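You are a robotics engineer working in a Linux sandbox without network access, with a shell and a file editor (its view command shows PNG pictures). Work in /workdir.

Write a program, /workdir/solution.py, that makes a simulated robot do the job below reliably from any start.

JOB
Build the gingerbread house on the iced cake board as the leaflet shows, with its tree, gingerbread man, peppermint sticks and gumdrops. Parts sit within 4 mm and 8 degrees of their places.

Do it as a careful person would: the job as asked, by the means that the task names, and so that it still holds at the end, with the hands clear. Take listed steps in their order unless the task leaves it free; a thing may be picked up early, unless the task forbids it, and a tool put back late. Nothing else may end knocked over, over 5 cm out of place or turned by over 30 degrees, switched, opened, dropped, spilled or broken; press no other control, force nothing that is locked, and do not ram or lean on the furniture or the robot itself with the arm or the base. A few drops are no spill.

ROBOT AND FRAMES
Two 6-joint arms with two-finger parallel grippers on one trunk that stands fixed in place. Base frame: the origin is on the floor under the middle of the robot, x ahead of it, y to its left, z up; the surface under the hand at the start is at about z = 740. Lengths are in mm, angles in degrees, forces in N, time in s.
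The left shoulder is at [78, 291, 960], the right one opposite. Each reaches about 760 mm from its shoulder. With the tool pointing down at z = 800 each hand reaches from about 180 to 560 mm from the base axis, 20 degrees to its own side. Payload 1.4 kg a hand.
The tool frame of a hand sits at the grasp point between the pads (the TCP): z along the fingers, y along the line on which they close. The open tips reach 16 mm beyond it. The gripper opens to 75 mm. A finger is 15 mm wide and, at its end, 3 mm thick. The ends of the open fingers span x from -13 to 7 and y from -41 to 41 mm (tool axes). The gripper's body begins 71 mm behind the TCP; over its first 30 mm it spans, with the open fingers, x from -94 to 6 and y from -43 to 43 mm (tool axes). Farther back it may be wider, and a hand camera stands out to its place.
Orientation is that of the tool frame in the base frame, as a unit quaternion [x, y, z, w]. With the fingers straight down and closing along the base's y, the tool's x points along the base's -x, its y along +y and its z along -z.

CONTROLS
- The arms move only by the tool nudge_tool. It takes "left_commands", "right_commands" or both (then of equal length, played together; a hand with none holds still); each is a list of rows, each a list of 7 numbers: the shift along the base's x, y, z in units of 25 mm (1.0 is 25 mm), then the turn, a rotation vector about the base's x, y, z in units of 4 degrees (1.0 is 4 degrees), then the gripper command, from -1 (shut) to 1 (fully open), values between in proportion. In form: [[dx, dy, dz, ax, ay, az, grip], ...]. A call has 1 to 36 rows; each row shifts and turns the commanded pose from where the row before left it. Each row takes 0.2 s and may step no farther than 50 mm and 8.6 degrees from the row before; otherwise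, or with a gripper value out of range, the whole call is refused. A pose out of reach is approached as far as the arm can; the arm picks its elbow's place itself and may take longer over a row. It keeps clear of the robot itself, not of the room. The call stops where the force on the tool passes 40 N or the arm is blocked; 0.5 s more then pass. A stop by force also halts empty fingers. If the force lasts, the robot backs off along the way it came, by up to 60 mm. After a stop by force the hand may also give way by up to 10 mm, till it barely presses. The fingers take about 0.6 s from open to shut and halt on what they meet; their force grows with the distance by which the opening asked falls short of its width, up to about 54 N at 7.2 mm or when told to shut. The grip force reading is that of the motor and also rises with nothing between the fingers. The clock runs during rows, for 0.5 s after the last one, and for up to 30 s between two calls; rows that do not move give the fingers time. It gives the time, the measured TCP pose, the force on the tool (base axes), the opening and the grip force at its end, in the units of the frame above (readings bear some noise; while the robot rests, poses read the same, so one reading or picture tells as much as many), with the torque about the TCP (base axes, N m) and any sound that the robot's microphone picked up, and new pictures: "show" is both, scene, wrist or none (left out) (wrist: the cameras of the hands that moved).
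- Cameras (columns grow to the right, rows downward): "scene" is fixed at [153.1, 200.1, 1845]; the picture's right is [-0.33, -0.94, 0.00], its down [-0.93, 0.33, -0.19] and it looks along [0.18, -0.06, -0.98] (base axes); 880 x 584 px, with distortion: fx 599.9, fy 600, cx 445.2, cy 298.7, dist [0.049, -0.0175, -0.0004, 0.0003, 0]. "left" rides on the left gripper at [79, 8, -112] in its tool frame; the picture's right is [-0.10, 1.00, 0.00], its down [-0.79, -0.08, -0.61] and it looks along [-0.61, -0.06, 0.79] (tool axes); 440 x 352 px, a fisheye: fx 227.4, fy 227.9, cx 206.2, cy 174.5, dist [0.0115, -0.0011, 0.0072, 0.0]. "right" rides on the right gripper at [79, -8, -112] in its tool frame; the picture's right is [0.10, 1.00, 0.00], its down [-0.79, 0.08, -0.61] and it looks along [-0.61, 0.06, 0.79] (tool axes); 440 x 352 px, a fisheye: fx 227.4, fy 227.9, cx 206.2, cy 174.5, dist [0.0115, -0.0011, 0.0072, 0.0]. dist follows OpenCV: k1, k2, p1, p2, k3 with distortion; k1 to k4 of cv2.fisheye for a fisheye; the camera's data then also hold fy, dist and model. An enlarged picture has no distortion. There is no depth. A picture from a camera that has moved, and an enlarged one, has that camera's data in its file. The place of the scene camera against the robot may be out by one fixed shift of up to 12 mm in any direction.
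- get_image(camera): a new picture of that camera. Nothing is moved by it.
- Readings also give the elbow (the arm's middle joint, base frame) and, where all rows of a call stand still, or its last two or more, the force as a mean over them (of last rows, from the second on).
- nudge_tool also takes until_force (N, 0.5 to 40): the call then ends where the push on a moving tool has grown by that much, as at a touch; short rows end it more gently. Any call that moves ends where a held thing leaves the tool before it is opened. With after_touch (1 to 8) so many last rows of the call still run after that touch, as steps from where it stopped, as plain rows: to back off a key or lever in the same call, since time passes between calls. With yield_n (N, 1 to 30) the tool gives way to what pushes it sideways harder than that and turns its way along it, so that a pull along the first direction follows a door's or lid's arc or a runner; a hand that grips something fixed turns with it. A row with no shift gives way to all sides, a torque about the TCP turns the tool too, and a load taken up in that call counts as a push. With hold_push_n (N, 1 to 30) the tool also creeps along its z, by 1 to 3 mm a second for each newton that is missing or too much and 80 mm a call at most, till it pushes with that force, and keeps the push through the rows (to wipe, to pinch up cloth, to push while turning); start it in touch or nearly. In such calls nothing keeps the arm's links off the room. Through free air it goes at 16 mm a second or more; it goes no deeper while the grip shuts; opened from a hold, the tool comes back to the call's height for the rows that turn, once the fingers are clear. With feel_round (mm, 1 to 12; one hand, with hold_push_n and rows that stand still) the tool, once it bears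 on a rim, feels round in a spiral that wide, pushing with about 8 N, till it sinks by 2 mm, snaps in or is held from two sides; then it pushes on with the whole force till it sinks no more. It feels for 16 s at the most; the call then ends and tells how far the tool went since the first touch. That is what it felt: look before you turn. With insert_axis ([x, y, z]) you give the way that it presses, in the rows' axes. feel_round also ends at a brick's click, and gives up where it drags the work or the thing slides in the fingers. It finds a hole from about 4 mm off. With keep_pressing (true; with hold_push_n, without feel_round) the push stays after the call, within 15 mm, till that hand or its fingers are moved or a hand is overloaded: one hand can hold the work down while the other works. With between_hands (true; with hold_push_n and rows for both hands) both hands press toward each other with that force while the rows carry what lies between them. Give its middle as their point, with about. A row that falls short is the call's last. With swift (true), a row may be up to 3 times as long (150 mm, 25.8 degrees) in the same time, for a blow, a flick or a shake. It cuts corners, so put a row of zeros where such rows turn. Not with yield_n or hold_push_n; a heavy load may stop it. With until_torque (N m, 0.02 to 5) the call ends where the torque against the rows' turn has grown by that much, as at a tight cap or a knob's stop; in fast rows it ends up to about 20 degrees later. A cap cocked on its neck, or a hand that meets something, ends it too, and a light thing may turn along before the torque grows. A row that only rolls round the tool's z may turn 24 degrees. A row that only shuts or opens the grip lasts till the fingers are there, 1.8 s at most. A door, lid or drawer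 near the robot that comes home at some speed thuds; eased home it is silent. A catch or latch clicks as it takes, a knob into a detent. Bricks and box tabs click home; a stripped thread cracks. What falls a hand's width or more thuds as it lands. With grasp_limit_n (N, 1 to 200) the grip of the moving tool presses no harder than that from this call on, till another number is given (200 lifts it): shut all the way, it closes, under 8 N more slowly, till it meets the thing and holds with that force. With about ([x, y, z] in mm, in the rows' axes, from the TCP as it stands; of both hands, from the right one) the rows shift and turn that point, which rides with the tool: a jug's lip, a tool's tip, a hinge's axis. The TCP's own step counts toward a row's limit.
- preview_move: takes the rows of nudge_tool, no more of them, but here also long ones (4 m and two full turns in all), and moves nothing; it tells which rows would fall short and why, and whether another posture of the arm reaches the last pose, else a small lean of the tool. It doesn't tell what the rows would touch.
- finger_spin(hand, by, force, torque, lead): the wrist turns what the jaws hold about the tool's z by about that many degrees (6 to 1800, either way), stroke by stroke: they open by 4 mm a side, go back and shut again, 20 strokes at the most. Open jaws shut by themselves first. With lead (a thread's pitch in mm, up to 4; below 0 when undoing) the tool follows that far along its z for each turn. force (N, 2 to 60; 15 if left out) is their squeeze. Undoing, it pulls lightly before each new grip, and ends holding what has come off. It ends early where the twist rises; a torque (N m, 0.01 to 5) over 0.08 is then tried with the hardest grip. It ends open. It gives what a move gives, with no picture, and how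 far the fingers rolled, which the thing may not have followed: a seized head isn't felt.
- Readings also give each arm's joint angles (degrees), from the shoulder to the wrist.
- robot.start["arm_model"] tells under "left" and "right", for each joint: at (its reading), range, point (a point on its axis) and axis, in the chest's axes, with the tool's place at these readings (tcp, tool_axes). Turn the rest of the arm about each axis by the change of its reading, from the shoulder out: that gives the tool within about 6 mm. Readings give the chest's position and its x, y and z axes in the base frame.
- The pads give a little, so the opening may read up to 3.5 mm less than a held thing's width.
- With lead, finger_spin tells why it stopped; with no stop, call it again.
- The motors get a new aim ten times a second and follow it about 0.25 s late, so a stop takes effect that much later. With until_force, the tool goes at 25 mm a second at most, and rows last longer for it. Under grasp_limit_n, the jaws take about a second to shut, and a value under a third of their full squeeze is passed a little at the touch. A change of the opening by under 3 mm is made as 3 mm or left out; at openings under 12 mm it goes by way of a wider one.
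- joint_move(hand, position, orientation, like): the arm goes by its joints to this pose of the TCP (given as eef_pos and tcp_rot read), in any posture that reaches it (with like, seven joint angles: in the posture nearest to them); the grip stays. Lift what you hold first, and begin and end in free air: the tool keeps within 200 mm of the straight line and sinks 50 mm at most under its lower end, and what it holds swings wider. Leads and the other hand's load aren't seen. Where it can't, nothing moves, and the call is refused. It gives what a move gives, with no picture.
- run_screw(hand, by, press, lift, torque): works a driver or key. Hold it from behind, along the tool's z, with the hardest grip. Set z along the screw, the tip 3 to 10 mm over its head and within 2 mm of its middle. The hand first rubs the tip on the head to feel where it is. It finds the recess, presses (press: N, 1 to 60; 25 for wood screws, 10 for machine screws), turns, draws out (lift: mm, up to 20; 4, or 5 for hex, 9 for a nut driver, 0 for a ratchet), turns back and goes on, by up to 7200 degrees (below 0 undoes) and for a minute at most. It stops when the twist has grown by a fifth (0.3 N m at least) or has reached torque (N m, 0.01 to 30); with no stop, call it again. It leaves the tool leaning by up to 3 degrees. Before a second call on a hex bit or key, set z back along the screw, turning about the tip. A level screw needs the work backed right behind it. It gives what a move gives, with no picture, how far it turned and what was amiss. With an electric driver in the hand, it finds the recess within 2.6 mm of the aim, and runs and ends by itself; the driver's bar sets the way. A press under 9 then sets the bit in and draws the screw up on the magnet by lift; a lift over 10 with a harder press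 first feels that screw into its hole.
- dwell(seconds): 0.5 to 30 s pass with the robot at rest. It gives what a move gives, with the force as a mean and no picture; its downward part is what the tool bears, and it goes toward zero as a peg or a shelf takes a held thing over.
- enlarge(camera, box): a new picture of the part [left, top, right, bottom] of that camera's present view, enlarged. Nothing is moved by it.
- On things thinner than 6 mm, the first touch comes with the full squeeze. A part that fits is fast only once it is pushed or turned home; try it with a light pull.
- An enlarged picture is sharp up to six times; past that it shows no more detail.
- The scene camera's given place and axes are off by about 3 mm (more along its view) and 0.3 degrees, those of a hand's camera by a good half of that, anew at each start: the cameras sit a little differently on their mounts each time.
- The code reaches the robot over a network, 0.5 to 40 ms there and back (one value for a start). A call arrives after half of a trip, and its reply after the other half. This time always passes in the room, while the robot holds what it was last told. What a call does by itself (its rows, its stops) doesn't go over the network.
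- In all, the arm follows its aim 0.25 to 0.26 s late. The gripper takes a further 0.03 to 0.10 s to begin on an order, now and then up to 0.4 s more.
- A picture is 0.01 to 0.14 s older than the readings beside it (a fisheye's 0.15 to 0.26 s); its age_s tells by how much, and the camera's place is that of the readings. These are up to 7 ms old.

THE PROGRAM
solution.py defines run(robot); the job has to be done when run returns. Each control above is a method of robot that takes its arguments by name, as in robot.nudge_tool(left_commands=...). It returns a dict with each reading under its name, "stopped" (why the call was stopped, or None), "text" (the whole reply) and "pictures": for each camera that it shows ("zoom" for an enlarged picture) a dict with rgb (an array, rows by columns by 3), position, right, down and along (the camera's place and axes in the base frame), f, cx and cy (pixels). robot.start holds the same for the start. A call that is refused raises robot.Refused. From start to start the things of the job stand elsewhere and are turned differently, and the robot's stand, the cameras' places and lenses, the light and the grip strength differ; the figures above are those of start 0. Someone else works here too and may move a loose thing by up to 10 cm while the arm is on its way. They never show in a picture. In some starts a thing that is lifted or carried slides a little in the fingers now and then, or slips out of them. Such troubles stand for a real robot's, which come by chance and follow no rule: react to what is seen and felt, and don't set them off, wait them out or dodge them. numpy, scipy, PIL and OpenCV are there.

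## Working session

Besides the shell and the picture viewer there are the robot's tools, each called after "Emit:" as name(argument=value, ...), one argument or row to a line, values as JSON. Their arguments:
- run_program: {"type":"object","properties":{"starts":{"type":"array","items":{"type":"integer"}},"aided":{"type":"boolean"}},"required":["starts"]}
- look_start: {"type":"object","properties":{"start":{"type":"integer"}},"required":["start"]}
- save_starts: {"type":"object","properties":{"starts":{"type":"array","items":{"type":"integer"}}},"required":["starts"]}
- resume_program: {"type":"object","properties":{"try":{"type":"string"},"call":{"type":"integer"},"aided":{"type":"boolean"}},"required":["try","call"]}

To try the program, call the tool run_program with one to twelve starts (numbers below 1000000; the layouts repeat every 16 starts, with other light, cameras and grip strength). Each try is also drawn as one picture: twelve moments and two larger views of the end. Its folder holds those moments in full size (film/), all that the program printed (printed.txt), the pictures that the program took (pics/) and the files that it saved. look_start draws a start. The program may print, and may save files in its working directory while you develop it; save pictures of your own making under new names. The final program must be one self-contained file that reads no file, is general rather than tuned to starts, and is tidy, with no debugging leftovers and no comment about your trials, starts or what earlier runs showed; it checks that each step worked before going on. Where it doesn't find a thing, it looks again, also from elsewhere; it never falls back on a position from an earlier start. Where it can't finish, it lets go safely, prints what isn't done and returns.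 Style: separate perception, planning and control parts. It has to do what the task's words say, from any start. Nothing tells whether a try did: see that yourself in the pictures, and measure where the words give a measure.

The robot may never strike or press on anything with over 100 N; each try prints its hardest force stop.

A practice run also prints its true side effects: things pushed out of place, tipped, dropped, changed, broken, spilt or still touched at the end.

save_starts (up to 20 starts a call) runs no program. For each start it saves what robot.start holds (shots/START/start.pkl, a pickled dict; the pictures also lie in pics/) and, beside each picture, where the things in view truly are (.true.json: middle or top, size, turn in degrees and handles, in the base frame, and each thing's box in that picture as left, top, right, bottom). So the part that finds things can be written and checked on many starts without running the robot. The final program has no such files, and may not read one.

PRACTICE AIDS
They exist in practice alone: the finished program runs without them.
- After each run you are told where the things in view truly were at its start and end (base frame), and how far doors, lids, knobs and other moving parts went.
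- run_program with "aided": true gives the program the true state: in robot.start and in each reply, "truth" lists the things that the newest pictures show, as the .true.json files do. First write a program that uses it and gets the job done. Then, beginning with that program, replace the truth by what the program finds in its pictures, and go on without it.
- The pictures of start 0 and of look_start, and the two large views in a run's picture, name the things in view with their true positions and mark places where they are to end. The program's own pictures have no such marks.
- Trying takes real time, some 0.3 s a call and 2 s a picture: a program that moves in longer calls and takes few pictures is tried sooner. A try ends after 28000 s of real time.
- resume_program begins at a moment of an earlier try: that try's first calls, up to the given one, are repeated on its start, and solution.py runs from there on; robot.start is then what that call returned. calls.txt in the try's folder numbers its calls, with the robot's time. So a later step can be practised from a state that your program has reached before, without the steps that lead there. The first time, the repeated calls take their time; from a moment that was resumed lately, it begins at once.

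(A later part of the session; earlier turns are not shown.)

View /tmp/v.png

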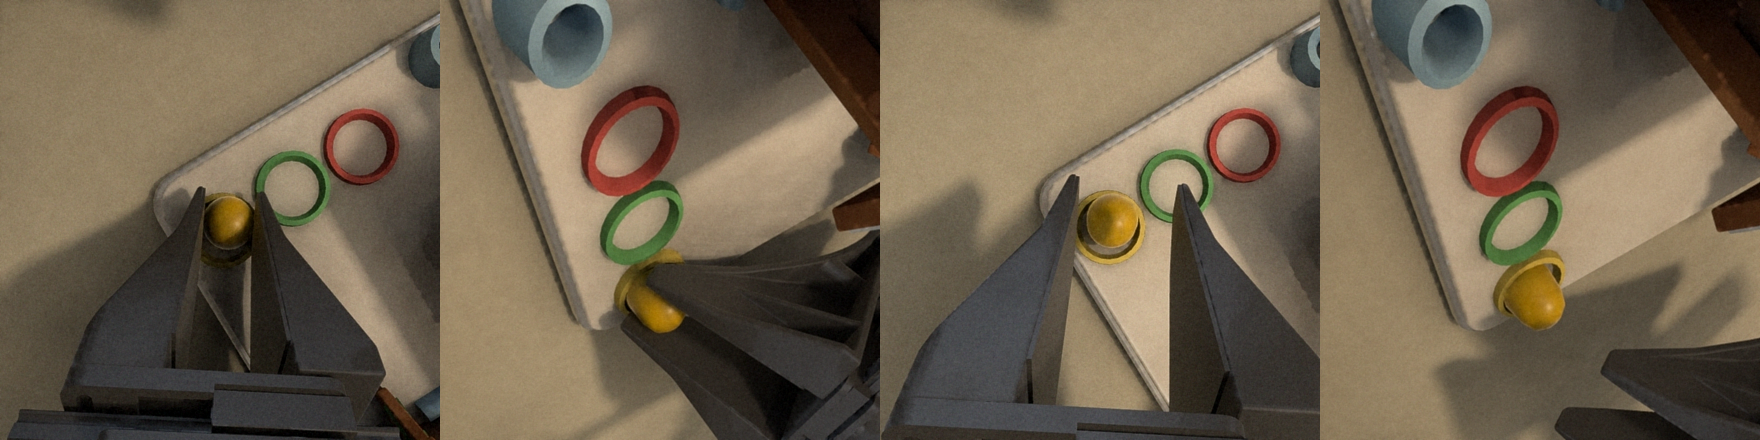

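```bash
cd /workdir/dev && wc -l src/* && cat src/l_handle.py
```

```text
   197 src/a_geometry.py
   172 src/b_kit.py
    32 src/c_hand.py
   279 src/d_vision.py
   141 src/e_search.py
    86 src/f_kinematics.py
   254 src/g_arm.py
   211 src/h_scene.py
   191 src/i_space.py
   270 src/j_plan.py
   190 src/k_moves.py
   581 src/l_handle.py
   129 src/m_job.py
  2733 total
from k_moves import *

# ======================================================================================
# Control: taking a part and setting it in its place
# ======================================================================================

# How hard (N) parts are held; the cookies that are taken by their faces bear more.
SQUEEZE, FACE_SQUEEZE = {"roof": 3, "chimney": 5, "stick": 10, "lower tree half": 3, "upper tree half": 3}, 10
LIGHT_SQUEEZE = 3
# How closely (mm) a part is lined up before it goes past a catch, and the shifts tried when it is caught all the same.
LINED_UP, USUALLY_LINED_UP = {"roof": 0.8, "window gable": 1.1, "doorway gable": 1.1, "upper tree half": 1.1}, 1.6
SHIFTS = 0, 0, 1.2, -1.2, 0.6, -0.6, 2.2, -2.2
# How much of its outline has to show for a site, and for a part that has been let go.
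LEAST_SITE_SHARE, SHOWS, ROUND_SHOWS, SHOWS_WELL = 0.4, 0.52, 0.33, 0.7
# How much more, or less, of the outline than usual has to show for a thing that is to be taken.
CLEARNESS = {"chimney": 1.4, **dict.fromkeys(ROUND, 0.75)}
# How far a part may be off its place, and the leans at which a cookie that has toppled rests on the icing.
OFF_MM, OFF_DEGREES, TOPPLED = 3.8, 7.0, (34, -34)
# The heights from which a hand looks at a part that it comes for, and how far down the picture the part has to show.
STANDOFFS, LEAST_ROW = ((100, 85, 70), (70, 55), (45, 35)), 30
# The shares of its width to which a roof may be pinched, and how far (degrees) it may twist in the hand and be put back.
PINCHES, MOST_TWIST = np.linspace(0.94, 1.0, 5), 18
# Shutting the fingers can shatter the door. So they are set a little too narrow, and slide on to it over its round top.
WEDGE_GAP, WEDGE_HEIGHT, DOOR_WIDTH, DOOR_SQUEEZE = 29.1, 30.0, 30.1, 7
# The fingers shut in steps; from this much beyond a whole number of centimetres, the last step ends lightly on a stick.
STICK_SPARE = 0.3
# How far (mm) the hand lags behind its aim when it draws the board.
DRAG_LAG = 10.0


class Lost(Trouble):
    """A thing is not where it was thought to be."""

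    def __init__(self, thing):
        super().__init__(f"lost sight of the {thing.name}")
        self.thing = thing


class Fallen(Lost):
    """A part has left the hand, or its place."""


class Moved(Trouble):
    """A thing has been found too far from where it was thought to be for the plan to hold."""


def spread_in_hand(arm, mm, degrees):
    """How far a held part may have slid, in its own axes: along the pads, and round the line between them."""
    closing = np.abs(arm.held.local[1, :3])
    return np.r_[np.hypot(mm * (1 - closing ** 2), 0.5), np.hypot(degrees * closing, 1.0)]


def hover_height(scene, arm, T, direction, least):
    """The least height over a tool pose at which the arm has room to settle."""
    space, load = Space(scene, arm, other_postures=[]), load_of(arm)
    heights, rooms = least + np.arange(0, 45, 4.0), []
    for posture in arm.linkage.posture(raised(T, heights, direction)):
        reached = within_limits(arm, posture, 0.4)
        way = np.linspace(posture, arm.run_up(posture, -direction), 4) if reached else None
        rooms.append(space.clearance(way, max(arm.gap, arm.opening), load).min() if reached else -FAR)
    log("  room", max(rooms))
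    if -FAR < max(rooms) < -4:
        raise Trouble(f"there is no room for the {arm.hand} arm")
    return heights[np.argmax(np.minimum(rooms, 3.0))]


def standoff(scene, arm, T, direction, heights, room=10.0):
    """A posture at the first of these heights over a tool pose that has room; else drawn back from it."""
    drawn_back = arm.linkage.nearest(T, arm.posture) - np.radians([[0, a + 0.09 * heights[0], 0, 0, 0, 0] for a in (2, 5, 9)])
    postures = arm.linkage.posture(raised(T, [*heights, heights[0] + 20], direction))
    postures = np.vstack([postures[within_limits(arm, postures, 0.4)], drawn_back])
    rooms = Space(scene, arm, other_postures=[]).clearance(postures, max(arm.gap, arm.opening), load_of(arm))
    return postures[np.argmax(np.minimum(rooms, room))]


def look_at_loose(scene, arm, part, mm, degrees, least):
    """Corrects where the hand is against a part that it is to take; at least this share of the outline has to show."""
    root, first_look = part.chain()[-1], mm > 8
    around = apply(part.world, part.corners())
    view = arm.close_up(np.vstack([around + (30, 30, 0), around - (30, 30, 0)]))
    family, before, started = scene.family(root), root.local, arm.tool.local
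    if first_look and root.name == "chimney" and root not in scene.fallen:
        scene.seek(root, [scene.snapshot(arm, view)], before[:2, 3] + [(-25,), (25,)], (4, 1), 3)
    free = {arm.tool: HAND_SPREAD * (1.6 if first_look else 1), root: resting(root, mm, degrees)}
    fit = best_fit([view], family, scene.near(part.position), free, 0.65 * (mm > 3))
    log("  look", part.name, fit.support(family), fit.support([part]), "hand", pose_twist(inverse(started) @ arm.tool.local)[:3], "thing", pose_twist(inverse(before) @ root.local)[:3], round(gap_between(before, root.local)[1], 1))
    show(fit, [view])  # DEV
    if fit.support(family)[1] < least * CLEARNESS.get(root.name, 1):
        root.local, arm.tool.local = before, started
        raise Lost(root)
    if part.parent and part in scene.fallen and fit.support([part])[1] < 0.5 * least:
        raise Fallen(part)
    arm.adopt_tool_pose()
    if np.any(np.greater(gap_between(before, root.local), (25, 20))):
        raise Moved(f"the {root.name} has been moved")


def narrow_for_door(arm):
    """The opening comes in steps of a millimetre. The last order is too small a change to move the fingers; it keeps the
    gripper from closing on its own when the door parts them."""
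    for opening in 3 * WEDGE_ASKS:
        arm.grip(opening - 5, 1, grasp_limit_n=200)
        arm.grip(opening, 1)
        arm.grip(DOOR_WIDTH, grasp_limit_n=DOOR_SQUEEZE)
        log("  narrowed", opening, arm.gap)
        if WEDGE_GAPS[0] < arm.gap < WEDGE_GAPS[1]:
            return
    raise Trouble("the fingers cannot be set for the door")


def vantage(scene, transfer, choices):
    """The standoff for the first choice of heights from which the hand's camera sees the part; else that for the last."""
    arm, middle = transfer.arm, (transfer.part.world @ transfer.part.middle)[:3, 3]
    for heights in choices:
        posture = standoff(scene, arm, transfer.pick_pose(), transfer.way_out, heights)
        if arm.lens.pixels(apply(inverse(arm.linkage.tool(posture) @ arm.camera.local), middle))[1] > LEAST_ROW:
            break
    return posture


def hover_over(scene, transfer, least):
    """Brings the open hand to rest just over its grip on a part, looking on the way; gives the height."""
    arm, part = transfer.arm, transfer.part
    make_way(scene, scene.other(arm))
    arm.opening = transfer.grasp.width + transfer.margin
    for choices, mm, degrees in ((STANDOFFS, 12, 8), (STANDOFFS[-1:], 5, 3)):
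        travel(scene, arm, vantage(scene, transfer, choices), -transfer.way_out)
        look_at_loose(scene, arm, part, mm, degrees, least)
        if not within_limits(arm, arm.linkage.posture(transfer.pick_pose()), 0.2):
            raise Trouble(f"the {part.name} is out of this grip's reach")
    if part.name == "door":
        narrow_for_door(arm)
    height = hover_height(scene, arm, transfer.pick_pose(), transfer.way_out, WEDGE_HEIGHT if part.name == "door" else 10)
    for tries in range(5):
        arm.close_in(transfer.pick_pose(height), -transfer.way_out)
        look_at_loose(scene, arm, part, 2, 1.5, least)
        miss = pose_twist(inverse(transfer.pick_pose(height)) @ arm.tool.world)
        log("  hover", height, miss[:3], np.degrees(miss[3:]))
        if abs(miss[1]) < 2 + 0.4 * tries and np.linalg.norm(miss[:3]) < 4 + tries and np.linalg.norm(miss[3:]) < 0.04 + 0.01 * tries:
            return height
    raise Trouble(f"the hand does not come to rest over the {part.name}")


def shut(arm, part, width):
    """Shuts the fingers on a part; they try again where they rub on the table, or have overshot and would pinch a roof."""
    limit = FACE_SQUEEZE if width == COOKIE else SQUEEZE.get(part.name, LIGHT_SQUEEZE)
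    for tries_left in (2, 1, 0):
        arm.grip(0, grasp_limit_n=limit)
        log("  gripped", arm.gap, arm.squeeze)
        if arm.gap > width + 2:
            arm.relax()
        elif part.name == "roof" and arm.squeeze > 2 * limit and tries_left:
            arm.grip(width + 6, 1)
        else:
            return


def take_hold(scene, transfer, least):
    """Grips a part where it stands; a look in which less than this share of the outline shows means that it has been moved."""
    arm, part, grasp = transfer.arm, transfer.part, transfer.grasp
    height = hover_over(scene, transfer, least)
    arm.creep(transfer.pick_pose(height), transfer.pick_pose(), stall=STALL * (1 + (part.name == "door")))
    look_at_loose(scene, arm, part, 1, 1, 0.6 * least)
    miss = pose_twist(inverse(transfer.pick_pose()) @ arm.tool.world)[:3]
    log("  down", miss, arm.gap, arm.squeeze)
    if np.linalg.norm(miss) > 5:
        raise Lost(part.chain()[-1])
    if part.name != "door":
        shut(arm, part, grasp.width)
    if abs(arm.gap - grasp.width + 1) > 3.5 or arm.squeeze < 0.5:
        raise Lost(part.chain()[-1])


def pick(scene, transfer, least):
    """Takes a part and lifts it clear, noting how it could be put back."""
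    arm, part, grasp = transfer.arm, transfer.part, transfer.grasp
    take_hold(scene, transfer, least)
    lay = part.lies
    if not lay:
        back = parking(scene, part, part.parent, part.local @ turn(X, transfer.lean))
        transfer.back = Transfer(part, back, arm, grasp, 0, back.places[0])
    slide, way = (inverse(transfer.pick_pose()) @ arm.tool.world)[:3, 3] * (1, 0, 1), transfer.way_out
    part.parent, part.local, arm.held = arm.tool, shift(*-slide) @ inverse(grasp.local), part
    scene.fallen.discard(part)
    if part.name == "roof":
        pinch(part, PINCHES.mean())
    draw_out(arm, way, 14, LIFT_OUT, part.local[:3, 3])
    log("  lifted", arm.gap, arm.squeeze)
    view = arm.close_up(apply(part.world, part.corners()))
    fit = best_fit([view], [part], scene.near(part.position), {part: spread_in_hand(arm, 2, 3)})
    if lay and part.name == "stick":
        centre_stick(part, [scene.snapshot(arm, view)])
    log("  in hand", fit.support([part]), degrees_of(inverse(fit.start[0]) @ part.local))
    show(fit, [view])  # DEV


def holds(arm, transfer):
    return arm.held is transfer.part and arm.gap > transfer.grasp.width - 4.5 and arm.squeeze > 0.3


def let_go(scene, arm, site):
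    """Notes that the part in a hand now stands on a site."""
    part, arm.held = arm.held, None
    part.attach(None if site is scene.ground else site)
    part.mesh = SHAPES[part.name]


def draw_out(arm, direction, carefully, in_all, point=(0, 0, 0)):
    """Moves the hand straight out of a tight place: first by creeping, and then freely."""
    start = arm.tool.world
    arm.creep(start, shift(*(carefully * direction)) @ start, point)
    arm.follow((arm.line(shift(*(in_all * direction)) @ start), 2 * FINE_PACE))


def pinch(part, share):
    """A roof gives in the grip: it gets narrower along the line between the fingers."""
    closing = part.local[1, :3]
    part.squash = pose(np.eye(3) - (1 - share) * np.outer(closing, closing))
    part.mesh = SHAPES[part.name].moved(part.squash)


def measure_pinch(part, views, watched, others, free):
    start, scores = [b.local for b in free], []
    for share in PINCHES:
        pinch(part, share)
        scores.append(Fit(views, watched, others, free, (16, *NARROW)).closeness(part))
        for body, local in zip(free, start):
            body.local = local
    weights = np.maximum(np.array(scores) - 0.75 * max(scores), 0) + 1e-9
    log("  pinch", np.array(scores) * 100, np.average(PINCHES, weights=weights) * 100)
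    pinch(part, np.average(PINCHES, weights=weights))


def look_at_site(scene, site, arms, part, spread, bases=(), pinched=False):
    """Corrects, from one or both hands' cameras, where they, a part and those it is to rest on are against a site."""
    around = apply(part.world, part.corners())
    under = np.c_[around[:, :2], np.full(8, BOARD_TOP)]
    views = [arm.close_up(np.vstack([around, under + (45, 45, 0), under - (45, 45, 0)])) for arm in arms]
    built = [b for b in scene.family(site) if b is not part]
    free = {part: spread, **{arm.tool: HAND_SPREAD for arm in arms}, **{base: (0.5, 0.5, 0.1, 0.3, 0.1, 0.3) for base in bases}}
    if built:
        free[site] = resting(site, 1.0, 0.3) if site is scene.board else resting(site, 3.0, 2.0)
    if pinched:
        measure_pinch(part, views, [part, *built], scene.near(part.position), free)
    fit = best_fit(views, [part, *built], scene.near(part.position), free, 0.35 if part.name in ROUND else 0.6)
    log("  board", [(fit.support(built, a.camera), fit.support([part], a.camera)) for a in arms], "part", degrees_of(inverse(fit.start[0]) @ part.local), "hands", [gap_between(s, a.tool.local) for s, a in zip(fit.start[1:], arms)])
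    show(fit, views)  # DEV
    if built and fit.support(built)[1] < LEAST_SITE_SHARE:
        for body, local in zip(fit.free, fit.start):
            body.local = local
        raise Lost(site)
    for arm in arms:
        arm.adopt_tool_pose()
    return fit


class Setting:
    """Brings a held part over its place, with the other hand watching, and lowers it into its seat."""

    def __init__(self, scene, transfer):
        self.scene, self.transfer, self.arm, self.part = scene, transfer, transfer.arm, transfer.part
        self.eyes, self.entry, self.drop = [self.arm], transfer.step.entry, transfer.step.drop
        self.site = transfer.step.site or scene.board
        self.bases = [b for b in scene.family(scene.board) if b.name in transfer.step.bases and b.name in COOKIES]
        self.trial = np.zeros(2)

    @property
    def place(self):
        return self.site.world @ self.transfer.place

    def astray(self, base):
        """How far the top of a part that this one fits into is off its own place, in this part's axes."""
        top = 0.8 * base.corners()[-1] * Z
        return (apply(base.local, top) - apply(self.scene.places[base], top)) * (1, 1, 0) @ self.transfer.place[:3, :3]

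    def track(self, height):
        """The pose that the part is to have at a height over its seat; on the last stretch it leads its bases back."""
        aside = np.mean([self.astray(base) for base in self.bases] or [np.zeros(3)], axis=0)
        return self.place @ shift(*(np.clip(height / 25, 0, 1) * aside)) @ shift(*self.trial, height)
< truncated lines 295-301 >
...f.track(self.entry))[:3, 3])

    def marks(self):
        """The points of the part that are caught, if it is."""
        return np.zeros((1, 3)) if self.part.name in ROUND else self.part.corners()[::2]

    def heights(self):
        return apply(inverse(self.track(0)) @ self.part.world, self.marks())[:, 2]

    def off_track(self):
        """By how much the worst of the marks is off its way down, along the part's x and y."""
        T = inverse(self.track(self.heights().mean())) @ self.part.world
        return np.abs(apply(T, self.marks()) - self.marks())[:, :2].max(axis=0)

    def look(self, mm, degrees, pinched=False):
        """Finds how the part is in the hand and over the site; gives the share of it that shows."""
        if not holds(self.arm, self.transfer):
            raise Fallen(self.part)
        fit = look_at_site(self.scene, self.site, self.eyes, self.part, spread_in_hand(self.arm, mm, degrees), self.bases, pinched)
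        return fit.support([self.part])[1]

    def watching_postures(self, own_postures):
        """Where the other hand sees the part well, and is clear of this arm in each of its postures."""
        points, normals, _ = surface(self.part.mesh, 12.0)
        T, watcher = self.part.world, self.scene.other(self.arm)
        return watching_postures(self.scene, watcher, apply(T, points), normals @ T[:3, :3].T, other_postures=own_postures)

    def approach(self):
        scene, arm, watcher = self.scene, self.arm, self.scene.other(self.arm)
        travel(scene, arm, standoff(scene, arm, self.tool_at(0), self.up, self.entry + np.array([30, 22, 14])), -self.up)
        with scene.supposing(self.part, None, self.track(self.entry)):
            postures = self.watching_postures([arm.posture, arm.linkage.nearest(self.tool_at(0), arm.posture)])
        self.eyes = [arm, watcher] if travel_to_any(scene, watcher, postures) else [arm]
        self.look(4, 4, self.part.name == "roof")

    def note(self, *what):  # DEV
        log(*what, self.heights(), "off", self.off_track(), "place", degrees_of(inverse(self.place) @ self.part.world), "TRUE", true_place(self.part, self.transfer), "astray", [self.astray(b)[:2] for b in self.bases])

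    def hover(self):
        """Comes to rest over the seat, closely enough for the rest to be made up on the way down."""
        height = hover_height(self.scene, self.arm, self.tool_at(0), self.up, self.entry + 11)
        for tries in range(6):
            self.arm.close_in(self.tool_at(height), -self.up)
            self.look(1, 1)
            miss = pose_twist(inverse(self.track(self.heights().mean())) @ self.part.world)
            self.note("  hover", height)  # DEV
            askew = miss[3:5] if self.part.name in ROUND else miss[3:]
            if np.linalg.norm(miss[:2]) < 2.2 + 0.3 * tries and np.degrees(np.abs(askew).max()) < 0.8 + 0.3 * tries:
                return
        raise Trouble(f"the {self.part.name} does not come to rest over its place")

    def descend(self, height, stall=STALL):
        """Lowers the part to a height over its seat, and looks; tells whether the hand got there."""
        now, arrived = self.heights().mean(), True
        if now > height + 1:
            arrived = self.arm.creep(self.tool_at(now), self.tool_at(height), self.part.local[:3, 3], stall)
            self.look(1, 1.5)
            self.note("  moved", height, arrived)  # DEV
        return arrived

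    def rise(self, height):
        """Lifts the part straight off what holds it up."""
        for _ in range(3):
            start, by = self.arm.tool.world, max(height - self.heights().min(), 4)
            self.arm.creep(start, shift(*(by * self.up)) @ start, self.part.local[:3, 3], 2 * STALL)
            self.look(2, 5)
            self.note("  risen")  # DEV
            if self.heights().min() > height - 3:
                return

    def slide(self, by, point, stall):
        """Moves the hand by a little, in the place's axes."""
        start = self.arm.tool.world
        self.arm.creep(start, shift(*(self.place[:3, :3] @ by)) @ start, point, stall)

    def lined_up(self, axis, tries):
        miss, within = self.off_track() - 0.15 * tries, LINED_UP.get(self.part.name, USUALLY_LINED_UP)
        return miss[axis] < within and miss[1 - axis] < 2.2

    def sink(self, catch):
        """Lowers the part, pressing lightly; tells whether all its lower corners have come past the catch."""
        for depth in (catch - 5, catch - 7):
            arrived = self.descend(max(depth, 1.5 - self.drop), SOFT_STALL)
            heights = self.heights()
            if heights.max() < max(catch - 3.5, self.drop):
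                return True
            if np.ptp(heights) > 3.5 or (not arrived and heights.max() < catch + 2):
                break
        return False

    def get_past(self, catch, axis):
        """Lines the part up just over a catch and takes it past; if it is caught, tries a little to either side."""
        jams = 0
        for tries in range(12):
            self.trial[axis] = SHIFTS[jams % len(SHIFTS)]
            if catch == self.entry:
                self.hover()
            else:
                self.descend(catch + 12)
            self.descend(catch + 4.5)
            if self.lined_up(axis, tries):
                if self.sink(catch):
                    return
                log("  JAM", self.trial, self.heights())
                jams += 1
            self.rise(catch + (5 if catch == self.entry else 16))
        raise Trouble(f"the {self.part.name} does not go into its place")

    def centre(self, point):
        """Takes a point of the tool back over the place's middle line, if it has strayed."""
        for _ in range(2):
            aside = apply(inverse(self.place) @ self.arm.tool.world, point)[1]
            if abs(aside) < 1.3:
                return
            self.slide(-aside * Y, point, SOFT_STALL)
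            self.look(1, 3)
            self.note("  centred", aside)  # DEV

    def push_home(self):
        """A cookie that is held by its edges turns between the fingers; it leans as much as they are off its middle line."""
        for stall in (SOFT_STALL, STALL):
            self.descend(1.5 - self.drop, stall)
            if self.heights().max() < self.drop:
                break
        if self.heights().max() > self.drop + 2.5:
            raise Trouble(f"the {self.part.name} does not go all the way down")
        if self.part.name in EDGE_GRIPS and self.transfer.grasp.width != COOKIE:
            self.centre(PAD_DEPTH * Z)

    def steady(self):
        """Keeps the loosened fingers evenly round a cookie that stands by itself, and sets it upright if it leans on one."""
        arm, part, pads = self.arm, self.part, PAD_DEPTH * Z
        for _ in range(3):
            look_at_site(self.scene, self.site, self.eyes, part, (0.7, 0.7, 0.3, 4, 0.5, 1))
            _, aside, height = apply(inverse(self.place) @ arm.tool.world, pads)
            lean = pose_twist(inverse(self.transfer.place) @ part.local)[3]
            leans = abs(lean) > np.radians(2.5)
            log("  steady", aside, np.degrees(lean), "TRUE", true_place(part, self.transfer))
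            if abs(aside) < 2.5 and not leans:
                return
            self.slide((np.clip(aside + lean * height, -2.5, 2.5) * leans - aside) * Y, pads, STALL)

    def release(self):
        """Lets go in two steps, so that a part that rocks is still kept from falling."""
        scene, arm, part, step, width = self.scene, self.arm, self.part, self.transfer.step, self.transfer.grasp.width
        arm.relax()
        arm.grip(width + PLACE_MARGIN - 3.3, 2)
        let_go(scene, arm, self.site)
        if width == COOKIE and not step.bases and not step.site:
            with suppress(Lost):
                self.steady()
        arm.grip(width + PLACE_MARGIN, 2)
        part.local = blend(part.local, self.transfer.place, 1 if step.site else 0.5)
        draw_out(arm, self.place[:3, 2], 24, 45, (0, 0, 10))

    def look_at_rest(self):
        """Finds the part that has been let go, in its place or leaning on the icing; gives the share of it that shows."""
        part, place, found = self.part, self.transfer.place, []
        guesses = [part.local] + [place @ shift(z=2) @ turn(X, lean) for lean in TOPPLED if part.name in COOKIES]
        for part.local in guesses:
            with suppress(Lost):
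                fit = look_at_site(self.scene, self.site, self.eyes, part, (2, 2, 1, 3, 3, 3))
                found.append((fit.support([part])[1], part.local))
                log("  SET", part.name, degrees_of(inverse(place) @ part.local), fit.support([part]), "TRUE", true_place(part, self.transfer))
                if found[-1][0] > SHOWS_WELL:
                    break
        share, part.local = max(found, key=lambda result: result[0], default=(0, guesses[0]))
        return share

    def is_home(self):
        """Whether the part is in its place; the more often it has been set, the less an error of sight is let to count."""
        part = self.part
        miss = pose_twist(inverse(self.transfer.place @ part.middle) @ part.local @ part.middle)
        miss[2], miss[5] = max(miss[2], miss[2] / 3), miss[5] * (part.name not in ROUND)
        lenience = 1 + 0.2 * sum(failed[0] is part for failed in self.scene.failed)
        lenience *= 0.75 if part.name == "chimney" else 1
        return np.linalg.norm(miss[:3]) < OFF_MM * lenience and np.degrees(np.linalg.norm(miss[3:])) < OFF_DEGREES * lenience

    def check(self):
        """Looks, from other sides too if need be, whether the part has stayed in its place."""
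        scene, part, watcher, sightings = self.scene, self.part, self.scene.other(self.arm), []
        stands, expected = [watcher.camera.position], part.local
        for _ in range(4):
            share = self.look_at_rest()
            if share > (ROUND_SHOWS if part.name in ROUND else SHOWS):
                sightings.append((share, part.local))
                if self.is_home():
                    scene.places[part] = self.transfer.place
                    return
            _, part.local = max(sightings, key=lambda sighting: sighting[0], default=(0, expected))
            if len(sightings) == 2:
                break
            if travel_to_any(scene, watcher, away_from(watcher, self.watching_postures([self.arm.posture]), stands)):
                self.eyes, stands = [self.arm, watcher], [*stands, watcher.camera.position]
        raise Trouble(f"the {part.name} is off its place") if sightings else Fallen(part)

    def carry_out(self):
        self.approach()
        try:
            for catch, axis in self.transfer.step.catches:
                self.get_past(catch, axis)
            self.push_home()
        except Trouble:
            if holds(self.arm, self.transfer):
                draw_out(self.arm, self.up, *np.maximum(self.entry - self.heights().min() + np.array([4, 20]), 5), self.part.local[:3, 3])
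            raise
        self.release()
        if not self.transfer.step.site:
            self.check()
        make_way(self.scene, self.scene.other(self.arm))


class RoofSetting(Setting):
    """The gables seldom stand just right for both slots, so a roof comes down aslant and takes one tab after the other."""

    def __init__(self, scene, transfer):
        super().__init__(scene, transfer)
        self.bases.sort(key=lambda gable: (inverse(transfer.place) @ gable.local)[1, 3])
        self.jams, self.low = [0, 0], 0
        self.choose_slant()

    def choose_slant(self):
        """The end that goes first is the one that suits the arm; or else that whose gable is farther off its place."""
        costs = []
        for self.low in (0, 1):
            costs.append(strain(self.arm, self.tool_at(0)) - 0.5 * abs(self.astray(self.bases[self.low])[1]))
        self.low = int(np.argmin(costs))

    def marks(self):
        return apply(self.part.squash, ROOF_SLOTS)

    def track(self, height):
        gates = ROOF_SLOTS - self.marks() + [self.astray(gable) + SHIFTS[jams % len(SHIFTS)] * Y for gable, jams in zip(self.bases, self.jams)]
        side = 2 * self.low - 1
        aside = gates.mean(axis=0) * (0.5, 1, 0) + (height - TAB_HEIGHT) / SLANT_DROP * side * (gates[1] - gates[0]) / 2 * Y
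        return self.place @ shift(*aside[:2], height) @ turn(X, -side * SLANT)

    def heights(self):
        return apply(inverse(self.place) @ self.part.world, self.marks())[:, 2]

    def look(self, mm, degrees, pinched=False):
        """A roof that meets something may twist any way round its knob."""
        if super().look(mm, degrees, pinched) < 0.6:
            look_at_site(self.scene, self.site, self.eyes, self.part, (2, 2, 2, 10, 10, 10), self.bases)

    def sink(self, catch):
        if self.descend(TAB_HEIGHT - 1, SOFT_STALL) or self.heights().min() < TAB_HEIGHT - 1:
            self.descend(0, SOFT_STALL)
            if self.heights().max() < TAB_HEIGHT - 3.2:
                return True
            self.jams[np.argmax(self.heights())] += 1
        else:
            self.jams[self.low] += 1
        log("  JAM", self.jams, self.low, self.heights())
        return False

    def get_past(self, catch, axis):
        for tries in range(12):
            self.choose_slant()
            self.hover()
            self.descend(catch + 4.5)
            if self.lined_up(axis, tries) and self.sink(catch):
                return
            self.rise(TAB_HEIGHT + 5)
            if gap_between(self.part.local, inverse(self.transfer.grasp.local))[1] > MOST_TWIST:
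                break
        raise Trouble("a roof does not go over the gables' tabs")

    def push_home(self):
        """Presses the roof down; if it has drawn the gables aside on its way, it takes them back."""
        self.slide(-(self.heights().mean() + 2) * Z, self.part.local[:3, 3], SOFT_STALL)
        self.look(1, 1.5)
        self.note("  pressed")  # DEV
        self.centre(self.part.local[:3, 3])


def set_down(scene, transfer):
    on_gables = transfer.part.name == "roof" and transfer.step.bases
    (RoofSetting if on_gables else Setting)(scene, transfer).carry_out()


def draw_board(scene, transfer, goal):
    """Draws the board over the table by a pair of its beads of icing; the fingers may slip off them on the way."""
    arm, board = transfer.arm, scene.board
    pressed = shift(z=-3) @ arm.tool.world
    drawn = goal @ inverse(board.world) @ pressed
    with suppress(Stopped):
        for T in (pressed, shift(*(DRAG_LAG * unit((drawn - pressed)[:3, 3]) - 2 * Z)) @ drawn):
            arm.follow((arm.line(T), FINE_PACE), **STEADILY)
    log("  dragged", arm.gap, arm.squeeze)
    board.local = blend(board.local, goal, 0.75)
    arm.relax()
    arm.grip(transfer.grasp.width + transfer.margin)
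    draw_out(arm, Z, 14, 60)
    look_at_loose(scene, arm, board, 12, 8, 0.5)
    log("  drawn", board.local[:2, 3], yaw_of(board.local), "goal", goal[:2, 3], yaw_of(goal))
```

```bash
cd /workdir/dev && cat src/g_arm.py && cat ed.py
```

```text
from f_kinematics import *

# ======================================================================================
# Control: one arm with its hand and camera
# ======================================================================================

ROW_MM, ROW_DEGREES, MOST_ROWS = 25.0, 4.0, 36
TRAVEL_PACE, CAREFUL_PACE, FINE_PACE = 34.0, 12.0, 4.0
# Friction and play leave a joint short of its aim by the same amount only if it always comes from the same side.
USUAL_SIDES = np.array([1, 1, 1, -1, 1, 1])
# An arm that swings farther inward meets the mast behind the shoulders.
LEAST_BEND, MOST_SWING = np.radians([9, 92])
RUN_UP = np.radians([0.9, 0.6, 1.2, 1.2, 1.8, 5.0])
FRICTION, SLACK = np.radians([0.1, 0.4, 0.2, 0.55, 0.25, 0.2]), np.radians(0.15)
MOST_SAG = np.radians([1.5, 2.5, 4.0, 3.5, 2.5, 3.0])
CREEP_STEP, CREEP_GAIN, ARRIVED, CLOSE_ENOUGH = 3.0, 0.5, 0.6, 0.25
# A joint that has to turn faster than this (per mm of the way) cannot be kept from turning back.
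BRISK = np.radians(0.06)
# How far the tool may fall behind its aim before it counts as held up; the arm presses with about 0.8 N for each mm.
STALL, SOFT_STALL = 4.5, 2.5
# In a yielding move the arm keeps its elbow steady, and so follows a line more closely.
STEADILY = {"yield_n": 30}


class Trouble(Exception):
    """A step did not go as planned."""


class Stopped(Trouble):
    """The robot stopped a move: the hand has met something, or has lost what it held."""


class FellShort(Trouble):
    """The robot ended a move at a pose that it cannot or will not reach."""


def pose_in(reading, hand):
    return pose(Rotation.from_quat(reading[hand + "_tcp_rot"]).as_matrix(), reading[hand + "_eef_pos"])


def camera_pose(picture):
    axes = np.array([picture["right"], picture["down"], picture["along"]]).T
    return pose(Rotation.from_matrix(axes).as_matrix(), picture["position"])


class Arm:
    """One arm. Its true posture is the one read + bias; the one read is the one aimed at + sag - friction."""

    def __init__(self, robot, hand):
        self.robot, self.hand, self.linkage = robot, hand, Linkage(robot.start, hand)
        picture = robot.start["pictures"][hand]
        self.aim = pose_in(robot.start, hand)
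        self.tool = Body(hand + " hand", self.aim, PALM)
        self.camera = Body(hand + " camera", inverse(self.aim) @ camera_pose(picture), parent=self.tool)
        self.fingers = [Body("finger", np.eye(4), FINGERS[side], self.tool) for side in (1, -1)]
        self.links = [Body("link", np.eye(4), block((-36, -36, -30), (36, 36, length + 20), UNSURE))
                      for length in self.linkage.lengths[:2]]
        self.parts = [self.tool, *self.fingers, *self.links]
        self.lens = View(picture, self.camera)
        self.offsets, self.bias, self.sag, self.sides = np.zeros((4, 6))
        self.opening, self.held = WIDEST, None
        self._note(robot.start)
        self.wanted = self.read

    def _note(self, reading):
        joints = np.radians(np.array(reading[self.hand + "_joint angles"])[Linkage.JOINTS])
        self.read = self.linkage.nearest(pose_in(reading, self.hand), joints)
        self.gap, self.squeeze = reading[self.hand + "_finger_gap"], reading[self.hand + "_finger_force"]
        for side, finger in zip((1, -1), self.fingers):
            finger.local = shift(y=side * self.gap / 2)
        self.set_bias(self.bias)

    def set_bias(self, bias):
        self.bias = bias
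        joints, self.tool.local = self.linkage.frames(self.posture)
        for link, first, last in zip(self.links, joints, joints[1:]):
            along = unit(last - first)
            across = unit(np.cross(Z, along))
            link.local = pose(np.c_[across, np.cross(along, across), along], first)

    def adopt_tool_pose(self):
        """Takes the tool's pose, as pictures have corrected it, for the true one."""
        self.set_bias(self.linkage.nearest(self.tool.local, self.posture) - self.read)

    @property
    def posture(self):
        return self.read + self.bias

    @property
    def aimed(self):
        return self.linkage.nearest(self.aim, self.read)

    @property
    def limits(self):
        limits = self.linkage.limits + self.offsets[:, None]
        limits[0, 1] = MOST_SWING
        limits[2, 0] = self.linkage.crook + LEAST_BEND + max(self.offsets[2], 0)
        return limits

    def _timed(self, postures, pace):
        """Tool poses, one for each row, along the postures: about pace mm apart, closer at both ends."""
        fine = np.vstack([np.linspace(a, b, 16, endpoint=False) for a, b in zip(postures, postures[1:])] + [postures[-1:]])
        T = self.linkage.tool(fine)
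        turns = Rotation.from_matrix(T[1:, :3, :3] @ T[:-1, :3, :3].transpose(0, 2, 1)).magnitude()
        steps = np.maximum(np.linalg.norm(np.diff(T[:, :3, 3], axis=0), axis=1), 270 * turns)
        way = np.r_[0, np.cumsum(steps + 1e-9)]
        count = int(np.ceil(way[-1] / pace + min(way[-1] / pace, 2.0)))
        speed = np.minimum(np.minimum(np.arange(count) + 1, count - np.arange(count)), 3)
        marks = np.cumsum(speed) / speed.sum() * way[-1]
        return list(self.linkage.tool(np.stack([np.interp(marks, way, joint) for joint in fine.T], axis=1)))

    def _send(self, poses, **options):
        for first in range(0, len(poses), MOST_ROWS):
            line = [self.aim, *poses[first:first + MOST_ROWS]]
            rows = [[*((b[:3, 3] - a[:3, 3]) / ROW_MM).tolist(),
                     *(np.degrees(rot_log(b @ inverse(a))) / ROW_DEGREES).tolist(), 2 * self.opening / WIDEST - 1]
                    for a, b in zip(line, line[1:])]
            try:
                reply = self.robot.nudge_tool(**{self.hand + "_commands": rows}, **options)
            except self.robot.Refused as refusal:
                log("REFUSED", refusal)
                self.wanted = self.read
                raise FellShort(str(refusal)) from refusal
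            self._note(reply)
            self.aim = line[-1]
            if reply["stopped"] or "out of reach" in reply["text"]:
                log("INTERRUPTED", self.hand, reply["stopped"], [l for l in reply["text"].split("\n") if "reach" in l])
                self.aim, self.wanted = self.linkage.tool(self.read), self.read
                raise Stopped(reply["stopped"]) if reply["stopped"] else FellShort(f"the {self.hand} arm does not reach")

    def _aims(self, postures):
        """The aims for true postures: each joint is led by its friction, in the way that it turns next.

        Where the arm would be too straight, it is bent so that the hand only falls short, and does not swing down.
        """
        aims = []
        for posture in np.array(postures) - self.bias:
            self.sides = np.clip(self.sides + (posture - self.wanted) / SLACK, -1, 1)
            aims += [q - self.sag + FRICTION * self.sides for q in (self.wanted, posture)]
            self.wanted = posture
        low, high = self.linkage.limits.T + np.radians([[0.4], [-0.4]])
        too_straight = np.maximum(self.linkage.crook + 0.75 * LEAST_BEND - np.array(aims)[:, 2], 0)
        upper, fore = self.linkage.lengths[:2] / self.linkage.lengths[:2].sum()
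        return np.clip(aims + np.outer(too_straight, (0, -fore, 1, -upper, 0, 0)), low, high)

    def follow(self, *legs, **options):
        """Each leg is (true postures, pace); the arm pauses at the end of each."""
        poses, last = [], self.aimed
        for postures, pace in legs:
            aims = np.vstack([last, self._aims(postures)])
            poses += self._timed(aims, pace)
            poses, last = poses + poses[-1:], aims[-1]
        self._send(poses, **options)

    def line(self, last):
        """True postures along the straight line to a tool pose."""
        postures = [self.wanted + self.bias]
        first = self.linkage.tool(postures[0])
        for share in np.linspace(0, 1, int(gap_between(first, last)[0] / 10) + 2)[1:]:
            postures.append(self.linkage.nearest(blend(first, last, share), postures[-1]))
        return postures[1:]

    def _onward(self, track, point, step, sides, gain):
        """Turns of the joints, none against its side, that move a point of the tool by a step and towards its track."""
        T, slopes = self.linkage.slopes(self.posture)
        miss = pose_twist(inverse(T @ shift(*point)) @ track @ shift(*point))
        miss[:3] *= max(1 - CLOSE_ENOUGH / (np.linalg.norm(miss[:3]) + 1e-9), 0)
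        slopes[:3] += np.cross(slopes[3:].T, point).T
        weights = np.repeat((1, 45), 3)[:, None]
        forward = np.r_[step @ T[:3, :3], 0, 0, 0]
        plain = np.linalg.lstsq(weights * slopes, forward, rcond=None)[0]
        wish = weights[:, 0] * (forward + gain * miss * np.repeat((1, 0.5), 3))
        return sides * nnls(np.vstack([weights * slopes, 10 * np.eye(6)]) * sides, np.r_[wish, 10 * plain])[0]

    def creep(self, first, last, point=(0, 0, 0), stall=STALL):
        """Goes along the line between two true tool poses in short steps, keeping a point of the tool on its track.

        No joint turns back on the way, so that friction and play stay taken up. Tells whether the point arrived; it has
        not if it fell behind by stall.
        """
        start, way = apply(first, point), apply(last, point) - apply(first, point)
        heading, length = unit(way), np.linalg.norm(way)

        def progress(read):
            return (apply(self.linkage.tool(read + self.bias), point) - start) @ heading

        if progress(self.wanted) < progress(self.read):
            self.wanted = self.read
        rates = self.posture - self.linkage.nearest(shift(*-heading) @ self.tool.world, self.posture)
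        sides = np.where(np.where(np.abs(rates) > BRISK, rates, self.sides) < 0, -1, 1)
        while (done := progress(self.read)) < length - ARRIVED:
            behind, step = progress(self.wanted) - done, np.clip(length - done, 1.5, CREEP_STEP)
            if behind > stall:
                return False
            turns = self._onward(blend(first, last, done / length), point, step * heading, sides, CREEP_GAIN * (behind < 2))
            aims = np.array([self.aimed, self._aims([self.wanted + self.bias + turns])[-1]])
            self._send(self._timed(aims, 1.5 * CAREFUL_PACE), **STEADILY)
            miss = apply(self.tool.world, point) - start - progress(self.read) * heading  # DEV
            log("      creep", progress(self.read), progress(self.wanted) - progress(self.read), miss, np.degrees(turns))
            if progress(self.read) - done > 0.7 * step:
                self._take_stock()
        return True

    def _take_stock(self):
        """Notes how far the joints hang off their aims, now that nothing holds the tool up."""
        self.sag, self.wanted = self.read - self.aimed + FRICTION * self.sides, self.read

    def run_up(self, posture, heading=-Z):
        """The posture from which to come to rest at this one, ready to move on along the heading."""
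        T = self.linkage.tool(posture)
        rates = (self.linkage.nearest(shift(*(32 * heading)) @ T, posture) - posture) / 4
        sides = np.where(np.abs(rates) > np.radians(0.05), np.sign(rates), USUAL_SIDES)
        return posture - rates - RUN_UP * sides

    def settle(self, posture, heading=-Z, route=(), **options):
        """Comes to rest at a true posture in free air, by way of the route and a run-up."""
        legs = [([*route, self.run_up(posture, heading)], TRAVEL_PACE), ([posture], 2 * FINE_PACE)]
        self.follow(*legs, **options)
        self._take_stock()
        excess = np.max(np.abs(self.sag) / MOST_SAG)
        if excess > 1:
            log("RESYNC", self.hand, np.degrees(self.sag))
            self.aim, self.sag = self.linkage.tool(self.read + FRICTION * self.sides), np.zeros(6)
        if excess > 2:
            raise FellShort(f"the {self.hand} arm is held up")

    def close_in(self, T, heading):
        """Comes to rest at a true tool pose nearby."""
        self.settle(self.linkage.nearest(T, self.posture), heading, **STEADILY)

    def relax(self):
        """Takes the aim back to where the tool is held up, so that it no longer presses."""
        self.wanted, self.sides = self.read, np.zeros(6)
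        self._send(self._timed(np.array([self.aimed, self.read - self.sag]), CAREFUL_PACE), **STEADILY)

    def grip(self, opening, rows=3, **options):
        self.opening = float(opening)
        self._send([self.aim] * rows, **options)

    def picture(self, box=None):
        if box is None:
            return View(self.robot.get_image(camera=self.hand)["pictures"][self.hand], self.camera)
        return View(self.robot.enlarge(camera=self.hand, box=[int(v) for v in box])["pictures"]["zoom"], self.camera)

    def close_up(self, points, margin=14, least=84):
        """An enlarged picture of the part of the view that holds these points of the world."""
        pixels = self.lens.pixels(apply(inverse(self.camera.world), points))
        pixels = pixels[np.isfinite(pixels[:, 0])]
        if not len(pixels):
            return self.picture()
        low, high = (np.clip(p, (50, 0), (370, 205)) for p in (pixels.min(axis=0) - margin, pixels.max(axis=0) + margin))
        half = np.clip((high - low) / 2, least / 2, 115)
        middle = np.clip((low + high) / 2, half, self.lens.size - half)
        return self.picture([*(middle - half), *(middle + half)])
import os
def path(f): return next(p for p in ('/workdir/dev/src/'+f,'/workdir/dev/'+f) if os.path.exists(p))
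def sub(f,a,b,n=1):
    f=path(f)
    s=open(f).read(); assert s.count(a)>=1,(f,a); open(f,'w').write(s.replace(a,b) if n==0 else s.replace(a,b,n))
def between(f,a,b,new):
    """replaces from the start of a up to (not including) b; b=None: to the end"""
    f=path(f)
    s=open(f).read(); i=s.index(a); j=len(s) if b is None else s.index(b,i+1); open(f,'w').write(s[:i]+new+s[j:])
```

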